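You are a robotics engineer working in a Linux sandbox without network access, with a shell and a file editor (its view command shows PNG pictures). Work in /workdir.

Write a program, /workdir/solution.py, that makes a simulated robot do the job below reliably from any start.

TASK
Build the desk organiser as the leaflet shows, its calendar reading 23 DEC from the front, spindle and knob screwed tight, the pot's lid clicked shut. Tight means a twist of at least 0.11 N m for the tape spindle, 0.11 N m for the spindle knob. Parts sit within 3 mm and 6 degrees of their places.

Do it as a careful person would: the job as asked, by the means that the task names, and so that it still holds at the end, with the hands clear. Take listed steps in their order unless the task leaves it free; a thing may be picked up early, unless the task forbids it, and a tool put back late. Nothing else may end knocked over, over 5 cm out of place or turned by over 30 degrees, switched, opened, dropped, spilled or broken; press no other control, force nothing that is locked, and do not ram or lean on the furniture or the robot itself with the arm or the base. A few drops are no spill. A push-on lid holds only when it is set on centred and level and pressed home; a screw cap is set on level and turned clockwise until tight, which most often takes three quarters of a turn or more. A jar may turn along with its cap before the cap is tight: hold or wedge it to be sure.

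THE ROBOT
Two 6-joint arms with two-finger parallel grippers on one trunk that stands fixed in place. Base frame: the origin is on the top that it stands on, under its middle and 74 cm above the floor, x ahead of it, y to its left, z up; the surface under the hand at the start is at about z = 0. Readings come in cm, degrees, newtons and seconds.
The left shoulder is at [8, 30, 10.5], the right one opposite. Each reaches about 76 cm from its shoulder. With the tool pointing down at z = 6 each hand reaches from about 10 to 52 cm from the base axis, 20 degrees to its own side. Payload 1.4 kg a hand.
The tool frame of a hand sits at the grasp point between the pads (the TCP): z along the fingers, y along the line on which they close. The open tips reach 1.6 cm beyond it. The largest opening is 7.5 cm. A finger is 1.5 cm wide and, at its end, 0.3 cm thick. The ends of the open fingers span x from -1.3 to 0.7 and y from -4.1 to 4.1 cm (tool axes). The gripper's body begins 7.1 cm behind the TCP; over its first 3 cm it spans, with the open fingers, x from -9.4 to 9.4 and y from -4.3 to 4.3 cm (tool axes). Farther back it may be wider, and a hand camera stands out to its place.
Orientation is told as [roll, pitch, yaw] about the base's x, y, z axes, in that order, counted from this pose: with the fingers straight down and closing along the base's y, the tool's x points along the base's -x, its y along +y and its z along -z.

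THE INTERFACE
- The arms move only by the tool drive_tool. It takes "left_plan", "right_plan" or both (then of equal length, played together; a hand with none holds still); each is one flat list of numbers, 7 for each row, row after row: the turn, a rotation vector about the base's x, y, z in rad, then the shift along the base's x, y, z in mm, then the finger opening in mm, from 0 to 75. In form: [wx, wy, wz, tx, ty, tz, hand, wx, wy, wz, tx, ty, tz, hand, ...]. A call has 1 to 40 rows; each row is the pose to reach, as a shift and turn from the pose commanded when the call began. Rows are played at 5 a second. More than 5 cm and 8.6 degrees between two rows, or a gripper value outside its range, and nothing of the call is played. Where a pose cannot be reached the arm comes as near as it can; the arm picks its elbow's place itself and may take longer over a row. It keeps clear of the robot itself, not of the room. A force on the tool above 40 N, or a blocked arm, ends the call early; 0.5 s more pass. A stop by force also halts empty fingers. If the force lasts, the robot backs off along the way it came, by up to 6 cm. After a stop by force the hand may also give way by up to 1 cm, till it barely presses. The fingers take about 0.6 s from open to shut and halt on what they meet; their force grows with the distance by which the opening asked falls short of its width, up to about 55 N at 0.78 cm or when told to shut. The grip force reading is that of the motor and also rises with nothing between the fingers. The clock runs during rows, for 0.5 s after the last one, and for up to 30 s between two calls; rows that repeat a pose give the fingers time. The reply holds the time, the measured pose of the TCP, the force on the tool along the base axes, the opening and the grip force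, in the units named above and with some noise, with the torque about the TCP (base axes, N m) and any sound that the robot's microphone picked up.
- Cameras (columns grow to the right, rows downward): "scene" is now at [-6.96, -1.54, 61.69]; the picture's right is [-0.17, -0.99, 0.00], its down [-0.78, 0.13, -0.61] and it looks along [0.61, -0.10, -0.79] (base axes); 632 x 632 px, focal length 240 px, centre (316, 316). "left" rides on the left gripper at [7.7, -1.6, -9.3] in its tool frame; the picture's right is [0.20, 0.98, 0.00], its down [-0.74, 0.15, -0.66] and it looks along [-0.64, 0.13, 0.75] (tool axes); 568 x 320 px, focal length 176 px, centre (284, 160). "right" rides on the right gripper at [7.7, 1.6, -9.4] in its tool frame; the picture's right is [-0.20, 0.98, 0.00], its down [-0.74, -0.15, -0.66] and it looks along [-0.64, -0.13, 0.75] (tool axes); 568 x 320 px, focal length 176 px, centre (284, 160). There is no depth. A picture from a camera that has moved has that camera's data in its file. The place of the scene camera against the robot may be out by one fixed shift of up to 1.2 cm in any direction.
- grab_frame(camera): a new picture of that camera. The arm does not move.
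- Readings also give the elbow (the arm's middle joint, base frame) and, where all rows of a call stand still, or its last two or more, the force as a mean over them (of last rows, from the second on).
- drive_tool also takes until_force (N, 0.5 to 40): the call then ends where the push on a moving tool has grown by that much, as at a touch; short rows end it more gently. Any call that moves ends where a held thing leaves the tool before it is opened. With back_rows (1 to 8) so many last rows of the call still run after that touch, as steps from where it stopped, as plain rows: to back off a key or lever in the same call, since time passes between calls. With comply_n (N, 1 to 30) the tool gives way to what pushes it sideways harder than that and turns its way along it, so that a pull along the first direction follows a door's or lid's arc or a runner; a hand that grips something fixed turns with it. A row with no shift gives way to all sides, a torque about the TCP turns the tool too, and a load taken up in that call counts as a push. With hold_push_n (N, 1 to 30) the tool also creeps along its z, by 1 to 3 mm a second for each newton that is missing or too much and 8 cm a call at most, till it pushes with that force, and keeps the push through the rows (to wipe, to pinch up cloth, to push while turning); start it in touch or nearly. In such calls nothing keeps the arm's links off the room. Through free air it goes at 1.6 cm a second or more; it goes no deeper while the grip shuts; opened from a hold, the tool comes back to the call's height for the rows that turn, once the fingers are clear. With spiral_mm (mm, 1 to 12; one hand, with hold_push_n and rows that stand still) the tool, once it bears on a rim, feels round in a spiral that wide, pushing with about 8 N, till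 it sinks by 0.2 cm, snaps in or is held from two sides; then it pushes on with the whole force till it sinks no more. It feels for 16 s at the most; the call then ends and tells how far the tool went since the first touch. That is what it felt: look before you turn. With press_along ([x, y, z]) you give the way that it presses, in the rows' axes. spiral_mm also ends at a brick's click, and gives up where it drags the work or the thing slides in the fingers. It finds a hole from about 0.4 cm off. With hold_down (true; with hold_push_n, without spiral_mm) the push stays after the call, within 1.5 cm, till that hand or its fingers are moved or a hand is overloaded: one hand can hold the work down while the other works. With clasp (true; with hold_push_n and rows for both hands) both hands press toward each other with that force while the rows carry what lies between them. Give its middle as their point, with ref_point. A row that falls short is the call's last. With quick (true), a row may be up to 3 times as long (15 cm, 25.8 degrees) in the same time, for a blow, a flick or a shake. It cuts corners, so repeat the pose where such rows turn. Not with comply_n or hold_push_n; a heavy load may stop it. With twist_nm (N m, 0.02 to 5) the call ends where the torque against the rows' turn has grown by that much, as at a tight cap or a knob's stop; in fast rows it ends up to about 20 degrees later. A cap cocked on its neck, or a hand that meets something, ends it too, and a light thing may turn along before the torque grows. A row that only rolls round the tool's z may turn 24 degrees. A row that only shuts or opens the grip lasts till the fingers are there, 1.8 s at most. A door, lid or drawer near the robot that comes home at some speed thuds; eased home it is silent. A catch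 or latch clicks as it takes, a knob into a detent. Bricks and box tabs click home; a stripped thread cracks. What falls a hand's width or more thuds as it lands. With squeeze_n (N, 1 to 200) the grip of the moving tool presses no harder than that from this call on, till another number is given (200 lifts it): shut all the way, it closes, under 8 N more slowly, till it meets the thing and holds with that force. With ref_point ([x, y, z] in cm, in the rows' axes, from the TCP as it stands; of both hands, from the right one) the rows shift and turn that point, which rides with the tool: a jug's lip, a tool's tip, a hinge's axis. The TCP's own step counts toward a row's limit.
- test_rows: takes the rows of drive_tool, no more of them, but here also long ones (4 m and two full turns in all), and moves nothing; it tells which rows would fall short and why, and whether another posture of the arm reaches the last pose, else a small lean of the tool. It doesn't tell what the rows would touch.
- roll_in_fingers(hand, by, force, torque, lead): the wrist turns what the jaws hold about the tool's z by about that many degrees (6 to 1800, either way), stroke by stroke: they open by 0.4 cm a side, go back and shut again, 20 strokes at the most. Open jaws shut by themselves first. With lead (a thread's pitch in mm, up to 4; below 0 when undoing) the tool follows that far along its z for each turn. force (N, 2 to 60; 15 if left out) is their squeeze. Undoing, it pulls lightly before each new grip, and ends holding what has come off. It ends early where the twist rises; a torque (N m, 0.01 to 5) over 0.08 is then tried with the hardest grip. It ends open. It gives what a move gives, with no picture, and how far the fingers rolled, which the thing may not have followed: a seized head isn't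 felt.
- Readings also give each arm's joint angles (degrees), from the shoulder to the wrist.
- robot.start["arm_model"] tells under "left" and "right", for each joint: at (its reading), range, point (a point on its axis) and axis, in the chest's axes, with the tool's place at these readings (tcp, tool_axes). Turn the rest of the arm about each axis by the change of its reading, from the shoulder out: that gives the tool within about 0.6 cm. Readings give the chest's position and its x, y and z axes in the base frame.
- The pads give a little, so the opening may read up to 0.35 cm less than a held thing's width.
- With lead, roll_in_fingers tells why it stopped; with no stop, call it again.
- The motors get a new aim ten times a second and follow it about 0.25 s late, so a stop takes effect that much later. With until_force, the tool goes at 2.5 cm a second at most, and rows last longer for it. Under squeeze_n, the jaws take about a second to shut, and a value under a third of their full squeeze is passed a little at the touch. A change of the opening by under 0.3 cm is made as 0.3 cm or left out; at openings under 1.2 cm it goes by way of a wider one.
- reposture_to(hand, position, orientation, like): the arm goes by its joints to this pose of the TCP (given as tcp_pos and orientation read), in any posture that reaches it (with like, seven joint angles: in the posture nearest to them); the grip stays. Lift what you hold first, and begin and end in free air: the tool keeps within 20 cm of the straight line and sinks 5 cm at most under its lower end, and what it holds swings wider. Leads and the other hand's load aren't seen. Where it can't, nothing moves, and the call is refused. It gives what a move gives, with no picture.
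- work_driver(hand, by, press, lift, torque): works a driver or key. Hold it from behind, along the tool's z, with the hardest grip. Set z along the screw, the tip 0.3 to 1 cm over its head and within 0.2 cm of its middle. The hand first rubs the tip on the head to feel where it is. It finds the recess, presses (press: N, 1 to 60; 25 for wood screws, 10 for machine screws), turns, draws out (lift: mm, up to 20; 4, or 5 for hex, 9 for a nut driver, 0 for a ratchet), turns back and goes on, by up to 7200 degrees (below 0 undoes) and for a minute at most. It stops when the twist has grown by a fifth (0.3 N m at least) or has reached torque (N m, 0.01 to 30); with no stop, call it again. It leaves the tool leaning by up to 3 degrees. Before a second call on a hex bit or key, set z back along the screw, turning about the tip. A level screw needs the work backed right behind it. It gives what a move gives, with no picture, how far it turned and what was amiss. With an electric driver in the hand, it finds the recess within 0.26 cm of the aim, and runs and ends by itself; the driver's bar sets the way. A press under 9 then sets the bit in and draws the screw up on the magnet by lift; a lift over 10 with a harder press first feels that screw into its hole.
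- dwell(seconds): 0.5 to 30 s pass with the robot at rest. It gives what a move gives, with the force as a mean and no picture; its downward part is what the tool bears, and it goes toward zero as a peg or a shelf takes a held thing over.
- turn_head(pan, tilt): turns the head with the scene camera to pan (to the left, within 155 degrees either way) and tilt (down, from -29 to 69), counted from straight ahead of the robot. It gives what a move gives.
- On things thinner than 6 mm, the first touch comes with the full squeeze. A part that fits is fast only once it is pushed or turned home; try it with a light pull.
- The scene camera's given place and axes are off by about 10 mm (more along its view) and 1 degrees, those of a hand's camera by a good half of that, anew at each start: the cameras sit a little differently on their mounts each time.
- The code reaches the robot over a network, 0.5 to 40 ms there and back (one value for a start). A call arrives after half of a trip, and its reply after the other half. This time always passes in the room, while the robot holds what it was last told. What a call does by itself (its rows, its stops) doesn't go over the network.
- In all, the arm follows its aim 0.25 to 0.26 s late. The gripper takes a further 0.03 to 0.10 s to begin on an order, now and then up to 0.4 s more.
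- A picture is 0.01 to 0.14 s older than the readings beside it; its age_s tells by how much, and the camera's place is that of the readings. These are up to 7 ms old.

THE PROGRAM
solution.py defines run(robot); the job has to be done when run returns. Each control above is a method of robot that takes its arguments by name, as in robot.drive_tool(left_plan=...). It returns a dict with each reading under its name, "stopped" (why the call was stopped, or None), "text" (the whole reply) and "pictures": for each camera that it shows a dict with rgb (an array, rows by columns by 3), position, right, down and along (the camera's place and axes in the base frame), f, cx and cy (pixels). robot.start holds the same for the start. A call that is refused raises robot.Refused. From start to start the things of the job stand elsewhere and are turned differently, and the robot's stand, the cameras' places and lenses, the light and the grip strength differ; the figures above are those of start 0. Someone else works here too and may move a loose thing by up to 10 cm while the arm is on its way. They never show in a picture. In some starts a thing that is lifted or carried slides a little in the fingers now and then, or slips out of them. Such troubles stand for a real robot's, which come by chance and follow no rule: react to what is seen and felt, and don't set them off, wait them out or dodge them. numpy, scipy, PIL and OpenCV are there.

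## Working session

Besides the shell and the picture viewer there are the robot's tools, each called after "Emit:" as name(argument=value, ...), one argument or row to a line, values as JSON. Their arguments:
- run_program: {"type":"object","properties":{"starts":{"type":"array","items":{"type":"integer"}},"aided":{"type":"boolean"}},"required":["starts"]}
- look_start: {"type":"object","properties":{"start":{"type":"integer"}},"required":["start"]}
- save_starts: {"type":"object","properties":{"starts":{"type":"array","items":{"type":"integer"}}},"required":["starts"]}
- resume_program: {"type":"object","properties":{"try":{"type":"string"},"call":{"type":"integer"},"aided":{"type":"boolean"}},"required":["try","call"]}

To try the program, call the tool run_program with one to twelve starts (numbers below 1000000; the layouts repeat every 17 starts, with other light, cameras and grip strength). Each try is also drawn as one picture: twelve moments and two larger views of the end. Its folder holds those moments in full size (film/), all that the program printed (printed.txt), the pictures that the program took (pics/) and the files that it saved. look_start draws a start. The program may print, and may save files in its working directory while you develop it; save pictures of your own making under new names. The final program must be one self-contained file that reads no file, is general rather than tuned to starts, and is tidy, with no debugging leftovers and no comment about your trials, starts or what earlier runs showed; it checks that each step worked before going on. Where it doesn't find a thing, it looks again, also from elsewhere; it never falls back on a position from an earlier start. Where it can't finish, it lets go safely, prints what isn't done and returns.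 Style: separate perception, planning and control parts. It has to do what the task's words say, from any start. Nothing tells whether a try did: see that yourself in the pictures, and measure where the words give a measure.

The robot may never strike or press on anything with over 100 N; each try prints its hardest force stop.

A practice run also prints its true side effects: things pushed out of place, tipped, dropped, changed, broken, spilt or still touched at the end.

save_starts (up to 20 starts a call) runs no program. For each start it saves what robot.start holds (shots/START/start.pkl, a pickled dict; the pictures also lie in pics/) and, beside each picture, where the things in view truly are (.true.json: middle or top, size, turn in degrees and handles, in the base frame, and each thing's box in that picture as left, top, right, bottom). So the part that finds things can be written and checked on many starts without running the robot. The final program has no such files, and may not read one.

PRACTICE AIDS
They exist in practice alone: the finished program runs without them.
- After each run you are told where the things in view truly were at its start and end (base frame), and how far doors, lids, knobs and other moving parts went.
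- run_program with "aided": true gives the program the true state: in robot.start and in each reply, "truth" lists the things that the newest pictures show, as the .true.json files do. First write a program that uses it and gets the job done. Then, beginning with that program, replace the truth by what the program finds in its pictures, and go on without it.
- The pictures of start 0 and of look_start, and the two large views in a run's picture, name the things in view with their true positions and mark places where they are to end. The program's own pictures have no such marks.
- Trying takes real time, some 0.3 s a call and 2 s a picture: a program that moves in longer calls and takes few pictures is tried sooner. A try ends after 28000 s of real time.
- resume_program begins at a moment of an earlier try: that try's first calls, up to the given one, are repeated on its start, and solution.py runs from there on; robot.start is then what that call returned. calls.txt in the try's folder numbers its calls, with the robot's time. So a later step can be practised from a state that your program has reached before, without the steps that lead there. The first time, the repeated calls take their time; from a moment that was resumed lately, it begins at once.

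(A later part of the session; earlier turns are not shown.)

View /workdir/v/a.png

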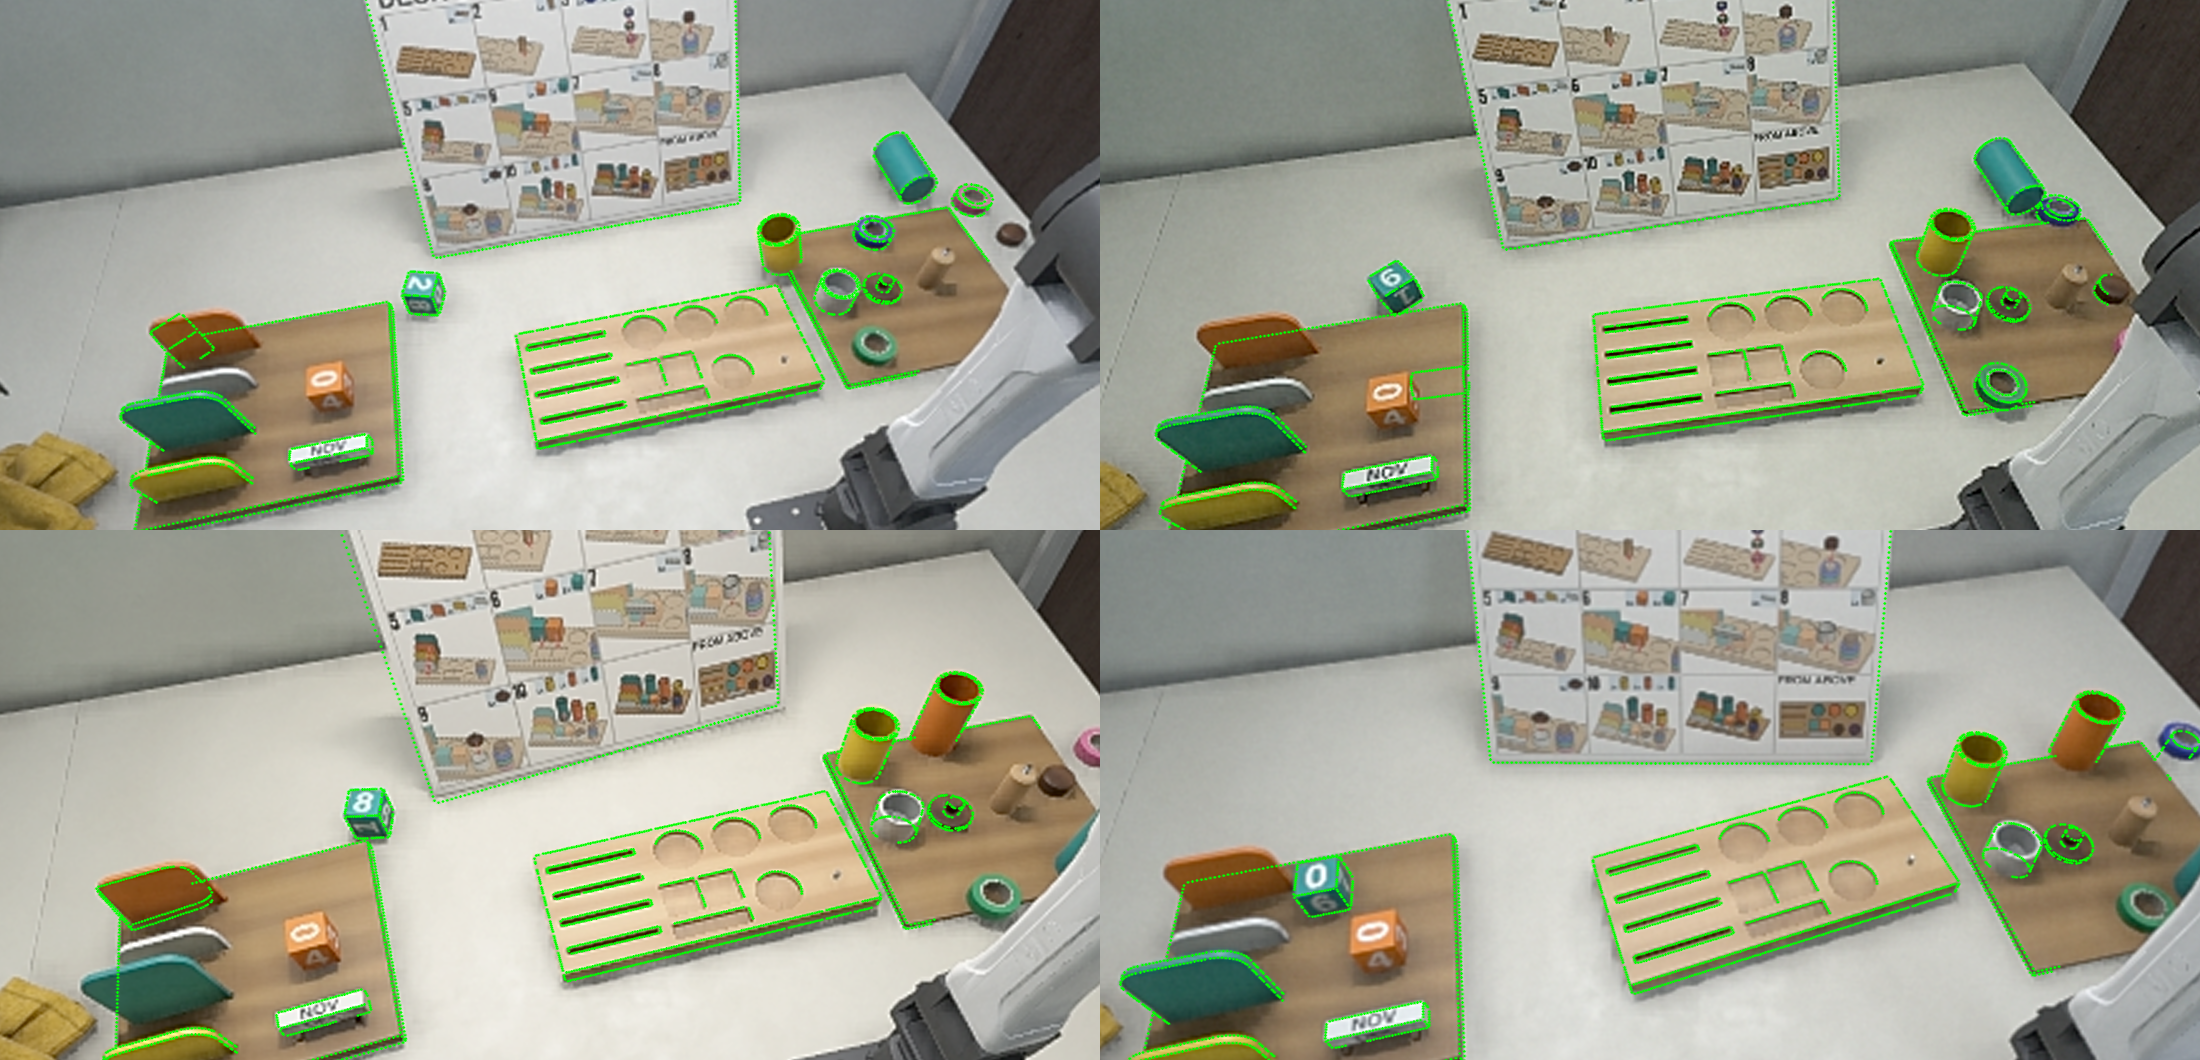

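```bash
cd /workdir; ls; wc -l src/*.py; cat src/00_head.py src/10_geometry.py src/20_shapes.py
```

```text
__pycache__
b.sh
dev
exp
pics
runs
shots
solution.py
src
start0
v
    9 src/00_head.py
  163 src/10_geometry.py
   91 src/20_shapes.py
   40 src/24_gripper.py
  144 src/25_kit.py
  249 src/30_vision.py
  160 src/35_belief.py
  302 src/40_world.py
 1158 total
import functools
import itertools
import math

import cv2
import numpy as np
from scipy import ndimage
from scipy.spatial import ConvexHull
from scipy.spatial.transform import Rotation
# ---------------------------------------------------------------------------
# Geometry (cm and radians; poses are 4 x 4 matrices)
# ---------------------------------------------------------------------------

DEG = math.pi / 180
X, Y, Z = np.eye(3)
TOOL_DOWN = np.diag([-1.0, 1.0, -1.0])


def unit(v):
    v = np.asarray(v, float)
    return v / np.maximum(np.linalg.norm(v, axis=-1, keepdims=True), 1e-12)


def norm(v):
    return float(np.linalg.norm(v))


def rot(vector):
    return cv2.Rodrigues(np.asarray(vector, float))[0]


def rotvec(matrix):
    return Rotation.from_matrix(matrix[:3, :3]).as_rotvec()


def rot_x(a):
    c, s = math.cos(a), math.sin(a)
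    return np.array([[1, 0, 0], [0, c, -s], [0, s, c]])


def rot_y(a):
    c, s = math.cos(a), math.sin(a)
    return np.array([[c, 0, s], [0, 1, 0], [-s, 0, c]])


def rot_z(a):
    c, s = math.cos(a), math.sin(a)
    return np.array([[c, -s, 0], [s, c, 0], [0, 0, 1]])


def rot_between(a, b):
    """The shortest turn that takes direction a to direction b."""
    axis = np.cross(unit(a), unit(b))
    return rot(unit(axis) * math.atan2(norm(axis), unit(a) @ unit(b)))


def pose(position=(0, 0, 0), rotation=None):
    t = np.eye(4)
    t[:3, 3] = position
    if rotation is not None:
        t[:3, :3] = rotation
    return t


def inverse(t):
    return pose(-t[:3, :3].T @ t[:3, 3], t[:3, :3].T)


def apply(t, points):
    return np.asarray(points, float) @ t[:3, :3].T + t[:3, 3]


def shifted(t, shift):
    return pose(t[:3, 3] + shift, t[:3, :3])


def turned(t, rotation, about):
    """Pose t turned about a point."""
    return pose(about + rotation @ (t[:3, 3] - about), rotation @ t[:3, :3])


def nudged(t, step):
    """Pose t moved by a shift and a turn, both in its own axes."""
    return t @ pose(step[:3], rot(step[3:]))


def difference(a, b):
    """The step that nudges pose a into pose b."""
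    d = inverse(a) @ b
    return np.r_[d[:3, 3], rotvec(d)]


def adjoint(t):
    """Carries a nudge of pose t over to the axes that t is given in."""
    r = t[:3, :3]
    return np.block([[r, np.cross(np.eye(3), t[:3, 3]) @ r], [0 * r, r]])


def between(a, b, share):
    return nudged(a, share * difference(a, b))


def yaw_of(t):
    return math.atan2(t[1, 0], t[0, 0])


def wrap(angle, period=2 * math.pi):
    return (angle + period / 2) % period - period / 2


def angle_between(a, b):
    return math.acos(float(np.clip(unit(a) @ unit(b), -1, 1)))


def hand_pose(position, yaw=0.0, lean=0.0):
    """A tool pose; lean swings the fingers from straight down toward the heading."""
    return pose(position, rot_z(yaw) @ rot_y(-lean) @ TOOL_DOWN)


class Chain:
    """Kinematics of one arm: turret, shoulder, elbow, wrist pitch, wrist yaw and roll."""

    SHOULDER = np.array([2.0, 0.0, 10.49])
    UPPER, FORE, WRIST = 26.4, 25.22, 7.4
    TOOL = np.array([4.4, 0.0, 16.634])
    BEND = 13.77 * DEG
    LOW = np.array([-148, -88, 2, -88, -88, -118]) * DEG
    HIGH = np.array([148, 118, 175, 88, 88, 118]) * DEG

    def __init__(self, foot):
        self.foot = np.array([foot[0], foot[1], 0.0])

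    def frames(self, q):
        """Points on the six joint axes, the axes, and the tool pose."""
        turret = rot_z(q[0])
        shoulder = self.foot + turret @ self.SHOULDER
        elbow = shoulder + turret @ rot_y(q[1]) @ Z * self.UPPER
        wrist = elbow + turret @ rot_y(q[1] + q[2] - self.BEND) @ Z * self.FORE
        pitched = turret @ rot_y(q[1] + q[2] + q[3])
        centre = wrist + pitched[:, 2] * self.WRIST
        rotation = pitched @ rot_x(q[4]) @ rot_z(q[5])
        side = turret[:, 1]
        points = np.array([self.foot, shoulder, elbow, wrist, centre, centre])
        axes = np.array([Z, side, side, side, pitched[:, 0], rotation[:, 2]])
        return points, axes, pose(centre + rotation @ self.TOOL, rotation)

    def forward(self, q):
        return self.frames(q)[2]

    def solve(self, tool):
        """Joint angles for a tool pose, or None beyond the arm's length."""
        centre = tool[:3, 3] - tool[:3, :3] @ self.TOOL - self.foot
        turret = math.atan2(centre[1], centre[0])
        r = rot_z(-turret) @ tool[:3, :3]
        pitch = math.atan2(r[0, 2], r[2, 2]) % (2 * math.pi)
        out = math.hypot(centre[0], centre[1]) - self.SHOULDER[0] - self.WRIST * math.sin(pitch)
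        up = centre[2] - self.SHOULDER[2] - self.WRIST * math.cos(pitch)
        cosine = (out ** 2 + up ** 2 - self.UPPER ** 2 - self.FORE ** 2) / (2 * self.UPPER * self.FORE)
        if abs(cosine) > 1:
            return None
        bend = math.acos(cosine)
        shoulder = math.atan2(out, up) - math.atan2(self.FORE * math.sin(bend), self.UPPER + self.FORE * cosine)
        elbow = bend + self.BEND
        return np.array([turret, shoulder, elbow, pitch - shoulder - elbow,
                         -math.asin(max(-1, min(1, r[1, 2]))), math.atan2(r[1, 0], r[1, 1])])

    def margin(self, tool):
        """How far the nearest joint is from its end; below zero when out of reach."""
        q = self.solve(tool)
        if q is None:
            return -1.0
        return float(min((q - self.LOW).min(), (self.HIGH - q).min(), (q[2] - self.BEND - 10 * DEG) / 2))
# ---------------------------------------------------------------------------
# Shapes: convex solids, and the edges by which a camera can locate them
# ---------------------------------------------------------------------------

UNSEEN, OUTLINE, SHADE = 0, 1, 2


def edge_rows(start, end, face_a, face_b, alone, both, step=0.25, trim=0.1):
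    """Samples along one edge: point, tangent, the normals of its two faces, and how
    it looks when one of the faces is in view (alone) or both are."""
    start, end = np.asarray(start, float), np.asarray(end, float)
    length = norm(end - start)
    trim = trim if length > 1 else 0
    count = max(1, round((length - 2 * trim) / step))
    along = trim + (length - 2 * trim) * (np.arange(count) + 0.5) / count
    tangent = (end - start) / length
    rest = np.r_[tangent, face_a, face_b, alone, both, (length - 2 * trim) / count]
    return np.c_[start + along[:, None] * tangent, np.tile(rest, (count, 1))]


def rim_edges(polygon, z, alone, both, up=1, step=0.25):
    """The rim of a hole in a level face; the polygon runs anticlockwise."""
    corners = np.c_[polygon, np.full(len(polygon), z)]
    return np.vstack([edge_rows(a, b, up * Z, unit(np.cross(Z, b - a)), alone, both, step)
                      for a, b in zip(corners, np.roll(corners, -1, axis=0))])


def circle(radius, centre=(0, 0), sides=32):
    angles = 2 * math.pi * np.arange(sides) / sides
    return np.c_[np.cos(angles), np.sin(angles)] * radius + centre


def rectangle(length, width, centre=(0, 0)):
    return np.array([[-1, -1], [1, -1], [1, 1], [-1, 1]]) * [length / 2, width / 2] + centre


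class Solid:
    """The convex hull of some corners."""

    def __init__(self, corners):
        self.hull = ConvexHull(np.asarray(corners, float))
        self.corners = self.hull.points[self.hull.vertices]
        _, first = np.unique(self.hull.equations.round(4) + 0.0, axis=0, return_index=True)
        self.planes = self.hull.equations[first]
        self.centre = (self.corners.min(0) + self.corners.max(0)) / 2
        self.radius = np.linalg.norm(self.corners - self.centre, axis=1).max()

    def edges(self, step=0.25):
        hull, rows = self.hull, []
        for face, neighbours in enumerate(hull.neighbors):
            for corner, other in enumerate(neighbours):
                a, b = hull.equations[face, :3], hull.equations[other, :3]
                if other > face and a @ b < 0.9999:
                    ends = hull.points[np.delete(hull.simplices[face], corner)]
                    rows.append(edge_rows(*ends, a, b, OUTLINE, SHADE if a @ b < 0.7 else UNSEEN, step))
        return np.vstack(rows)

    def distance(self, points):
        """Below zero inside; outside it is never more than the true distance."""
        return (points @ self.planes[:, :3].T + self.planes[:, 3]).max(-1)

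    def hides(self, eye, points, margin):
        """Which sight lines from the eye to the points pass through the grown solid."""
        outside = self.planes[:, :3] @ eye + self.planes[:, 3] - margin
        rate = (points - eye) @ self.planes[:, :3].T
        crossing = -outside / np.where(abs(rate) < 1e-9, 1e-9, rate)
        enter = np.where(rate < 0, crossing, 0).max(1)
        return enter < np.where(rate >= 0, crossing, 1).min(1)


def prism(polygon, low, high):
    return Solid([(x, y, z) for x, y in polygon for z in (low, high)])


def box(low, high):
    return Solid(list(itertools.product(*zip(low, high))))


class Shape:
    """A rigid thing of one colour: its solids and its edges."""

    def __init__(self, colour, solids, marks=(), plain=(), step=0.25, edges=None):
        self.colour = colour
        self.solids = list(solids) + list(plain)
        self.edges = np.vstack([s.edges(step) for s in solids] + list(marks)) if edges is None else edges
        self.corners = np.vstack([s.corners for s in self.solids] or [self.edges[:, :3]])
        self.size = np.ptp(self.corners, axis=0)
        self.radius = np.linalg.norm(self.corners, axis=1).max()

    def distance(self, points):
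        return np.min([s.distance(points) for s in self.solids], axis=0)
```

```bash
cd /workdir; cat src/24_gripper.py src/25_kit.py
```

```text
# ---------------------------------------------------------------------------
# The gripper, in the tool's axes
# ---------------------------------------------------------------------------

WIDEST = 7.5
# Sections of a finger: z, the x of its belly, and its thickness. Its back lies at x = 0.7.
FINGER = np.array([(1.6, -0.55, 0.28), (0.8, -1.24, 0.42), (-0.5, -2.22, 0.65), (-1.2, -2.7, 0.8),
                   (-2.0, -3.24, 1.13), (-3.4, -4.5, 1.71), (-4.8, -5.9, 2.29), (-5.8, -7.3, 2.45),
                   (-6.3, -9.2, 2.45), (-7.1, -9.2, 2.45)])


def finger_solid(first, last, side):
    return Solid([(x, side * y, z) for z, belly, thickness in FINGER[first:last + 1]
                  for x in (belly, 0.7) for y in (0, thickness)])


FINGER_SOLIDS = [(side, finger_solid(*span, side)) for side in (1, -1) for span in ((0, 3), (3, 7), (7, 9))]
RAIL = box((-9.4, -4.3, -9.3), (0.7, 4.3, -7.1))
MOTOR = prism(circle(3.0, (-4.4, 0), 12), -19.0, -9.3)


def finger_shape(opening):
    """The fingers' edges as the hand's own camera sees them."""
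    rows = []
    for side in (1, -1):
        def at(x, y, z):
            return x, side * (y + opening / 2), z
        for a, b in ((at(0.7, 0.3, 1.45), at(0.7, 0.74, -1.0)), (at(0.7, 0.88, -1.4), at(0.7, 2.29, -4.8))):
            rows.append(edge_rows(a, b, X, side * Y, OUTLINE, UNSEEN, trim=0))
        belly = [at(-0.64, 0, 1.45), at(-1.24, 0, 0.8), at(-2.22, 0, -0.5), at(-3.24, 0, -2.0)]
        for a, b in zip(belly, belly[1:]):
            rows.append(edge_rows(a, b, -side * Y, unit((-1, 0, 0.7)), OUTLINE, UNSEEN, trim=0))
        rows.append(edge_rows(at(0.7, 0, 1.6), at(0.7, 0.16, 1.6), X, Z, OUTLINE, UNSEEN))
    return Shape("black", [], edges=np.vstack(rows))


def gripper_solids(opening):
    """The gripper's solids, each with its pose in the tool's axes."""
    fingers = [(solid, pose(side * opening / 2 * Y)) for side, solid in FINGER_SOLIDS]
    return fingers + [(RAIL, np.eye(4)), (MOTOR, np.eye(4))]
# ---------------------------------------------------------------------------
# The kit. The base's x runs to the right and its y to the back; a part's origin is its middle.
# ---------------------------------------------------------------------------

BASE_TOP, WELL_FLOOR, SLOT_FLOOR = 1.8, 1.2, 0.6
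STUD, STUD_LENGTH, SPINDLE_LENGTH = (12.7, -3.6), 0.8, 4.8
SLOTS = [(-10.5, y) for y in (4.8, 1.6, -1.6, -4.8)]
CUP_WELLS = [(x, 3.8) for x in (-1.5, 4.7, 10.9)]
CUBE_WELLS = [(-2.8, -1.8), (1.2, -1.8)]
BAR_WELL, POT_WELL = (-0.8, -5.4), (6.6, -3.6)
RACK_SLOTS = [(x, 6.5) for x in (-8.4, -2.8, 2.8, 8.4)]
RACK_SLOT_FLOOR = 0.4

UPRIGHT, LYING, OVERTURNED = np.eye(3), rot_x(90 * DEG), rot_x(180 * DEG)
QUARTER_TURNS = sorted(Rotation.create_group("O").as_matrix().round(), key=lambda turn: -np.trace(turn))
# The outward, rightward and upward directions of a block's faces.
FACES = {"front": (-Y, X, Z), "right": (X, Y, Z), "back": (Y, -X, Z), "left": (-X, -Y, Z),
         "top": (Z, X, Y), "bottom": (-Z, X, -Y)}
PRINT_GRAIN = 0.1


def lettering(text, width, height, ink=1):
    """A print, as brightness over a square of 8 cm."""
    sheet = np.zeros((200, 500), np.uint8)
    cv2.putText(sheet, text, (30, 150), cv2.FONT_HERSHEY_SIMPLEX, 5, 255, 22)
    x, y, columns, rows = cv2.boundingRect(sheet)
    half = round(width / PRINT_GRAIN / 2), round(height / PRINT_GRAIN / 2)
    letters = cv2.resize(sheet[y:y + rows, x:x + columns], (2 * half[0], 2 * half[1]), interpolation=cv2.INTER_AREA)
    return ink * ndimage.gaussian_filter(np.pad(letters / 255, [(40 - half[1],), (40 - half[0],)]), 1.0)


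def mouth(radius):
    """How a vessel's open end looks: a bright rim round a shaded inside."""
    return ndimage.gaussian_filter(1.0 * (np.hypot(*(np.mgrid[:80, :80] - 39.5)) * PRINT_GRAIN > radius), 1.0)


class Kind:
    """One piece of the kit: its shape, how it can lie, and where it belongs on the base.

    rests are the attitudes in which it can lie, turns those that leave its outline as it is,
    and prints what tells the turns apart. key is the solid and colour by which it is sought."""

    def __init__(self, name, shape, seat=None, rests=(UPRIGHT,), turns=(UPRIGHT,), prints=None,
                 width=None, key=None, period=180):
        self.name, self.shape, self.rests, self.turns, self.prints = name, shape, rests, turns, prints or {}
        self.seat = None if seat is None else pose((*seat[0], seat[1] - shape.corners[:, 2].min()))
        self.round, self.width, self.period = width is not None, width, period
        self.key_corners, self.key_colour = key or (shape.corners, shape.colour)


def base_kind():
    marks = [rim_edges(rectangle(9.12, 0.72, at), BASE_TOP, SHADE, SHADE) for at in SLOTS]
    wells = [circle(2.46, at, 48) for at in CUP_WELLS] + [rectangle(3.72, 3.72, at) for at in CUBE_WELLS]
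    wells += [rectangle(7.72, 1.72, BAR_WELL), circle(2.26, POT_WELL, 48)]
    marks += [rim_edges(well, BASE_TOP, UNSEEN, SHADE) for well in wells]
    stud = prism(circle(0.3, STUD, 8), BASE_TOP, BASE_TOP + STUD_LENGTH)
    return Kind("base", Shape("wood", [prism(rectangle(32, 14), 0, BASE_TOP)], marks, [stud]), period=360)


def board_kind(name, height, extras=()):
    return Kind(name, Shape("wood", [prism(rectangle(23, 25), 0, height)], plain=extras, step=0.4))


def leaflet_kind():
    def card(low, high, margin):
        return [(s * math.sin(30 * DEG) + back, side * (21 - margin), s * math.cos(30 * DEG))
                for s in (low, high) for side in (1, -1) for back in (0, 0.1)]
    strut = Solid(card(0.2, 20, 1) + [(19, 20, 0), (19, -20, 0)])
    return Kind("leaflet", Shape("white", [Solid(card(0, 30, 0))], plain=[strut], step=0.5),
                key=(np.array(card(0.8, 29, 1.2)), "print"))


def vessel_kind(name, colour, radius, height, at):
    shape = Shape(colour, [prism(circle(radius), -height / 2, height / 2)],
                  [rim_edges(circle(radius - 0.25), height / 2, SHADE, SHADE)])
    return Kind(name, shape, (at, WELL_FLOOR), (UPRIGHT, LYING), (UPRIGHT, OVERTURNED),
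                {"top": mouth(radius - 0.25)}, 2 * radius)


def roll_kind(colour, level):
    cores = [rim_edges(circle(1.5), up * 0.75, OUTLINE, OUTLINE, up) for up in (1, -1)]
    shape = Shape(colour, [prism(circle(2.3), -0.75, 0.75)], cores)
    return Kind(f"{colour} roll", shape, (STUD, BASE_TOP + 1.5 * level), (UPRIGHT, LYING), width=4.6)


def divider_kind(colour, height, at):
    arc = np.linspace(0, math.pi / 2, 7)
    half = [(4.5, -height / 2)] + [(2.5 + 2 * math.cos(a), height / 2 - 2 + 2 * math.sin(a)) for a in arc]
    shape = Shape(colour, [Solid([(side * x, y, z) for x, z in half for side in (1, -1) for y in (0.3, -0.3)])])
    return Kind(f"{colour} divider", shape, (at, SLOT_FLOOR), (LYING,), period=360)


def block_kind(name, colour, size, seat, prints, period):
    half = np.array(size) / 2
    turns = [turn for turn in QUARTER_TURNS if np.allclose(abs(turn @ half), half)]
    return Kind(name, Shape(colour, [box(-half, half)]), seat, turns=turns, prints=prints, period=period)


def cube_kind(colour, digits, at):
    prints = {face: lettering(digit, 1.8, 2.6) for face, digit in zip(FACES, digits)}
    return block_kind(f"{colour} cube", colour, (3.6, 3.6, 3.6), (at, WELL_FLOOR + 0.1), prints, 90)


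def bar_kind():
    months = {"front": "DEC", "top": "NOV", "back": "OCT"}
    prints = {face: lettering(month, 3.3, 1.15, -1) for face, month in months.items()}
    return block_kind("month bar", "white", (7.6, 1.6, 1.6), (BAR_WELL, WELL_FLOOR), prints, 180)


def spindle_kind():
    top = SPINDLE_LENGTH / 2
    stud = prism(circle(0.3, sides=8), top, top + STUD_LENGTH)
    return Kind("spindle", Shape("wood", [prism(circle(1.3), -top, top)], plain=[stud]), (STUD, BASE_TOP),
                (UPRIGHT, LYING), width=2.6, key=(stud.corners, "metal"), period=360)


def knob_kind():
    shape = Shape("brown", [prism(circle(1.68), -0.71, 0.71)])
    return Kind("knob", shape, (STUD, BASE_TOP + SPINDLE_LENGTH), width=3.36)


def lid_kind():
    disc, grip = prism(circle(2.22), -0.62, -0.23), prism(circle(0.78), -0.23, 1.15)
    shape = Shape("brown", [disc, grip], plain=[prism(circle(1.9, sides=16), -1.15, -0.62)])
    return Kind("lid", shape, (POT_WELL, WELL_FLOOR + 3.1 - 0.5), width=1.6)


FIXTURES = [base_kind(), board_kind("tray", 0.8),
            board_kind("rack", 1.6, [box((-9.8, -9.2, 1.6), (-6.2, -3.8, 2.3))]), leaflet_kind()]
# The parts, in the order of the leaflet's steps.
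PARTS = [
    spindle_kind(),
    roll_kind("pink", 0), roll_kind("green", 1), roll_kind("blue", 2),
    knob_kind(),
    divider_kind("teal", 9.5, SLOTS[0]), divider_kind("orange", 8.0, SLOTS[1]),
    divider_kind("yellow", 6.5, SLOTS[2]), divider_kind("white", 5.0, SLOTS[3]),
    cube_kind("teal", "286701", CUBE_WELLS[0]), cube_kind("orange", "352401", CUBE_WELLS[1]),
    bar_kind(),
    vessel_kind("pot", "white", 2.19, 3.1, POT_WELL),
    lid_kind(),
    vessel_kind("teal cup", "teal", 2.4, 9.0, CUP_WELLS[0]),
    vessel_kind("orange cup", "orange", 2.4, 7.5, CUP_WELLS[1]),
    vessel_kind("yellow cup", "yellow", 2.4, 6.0, CUP_WELLS[2]),
]
```

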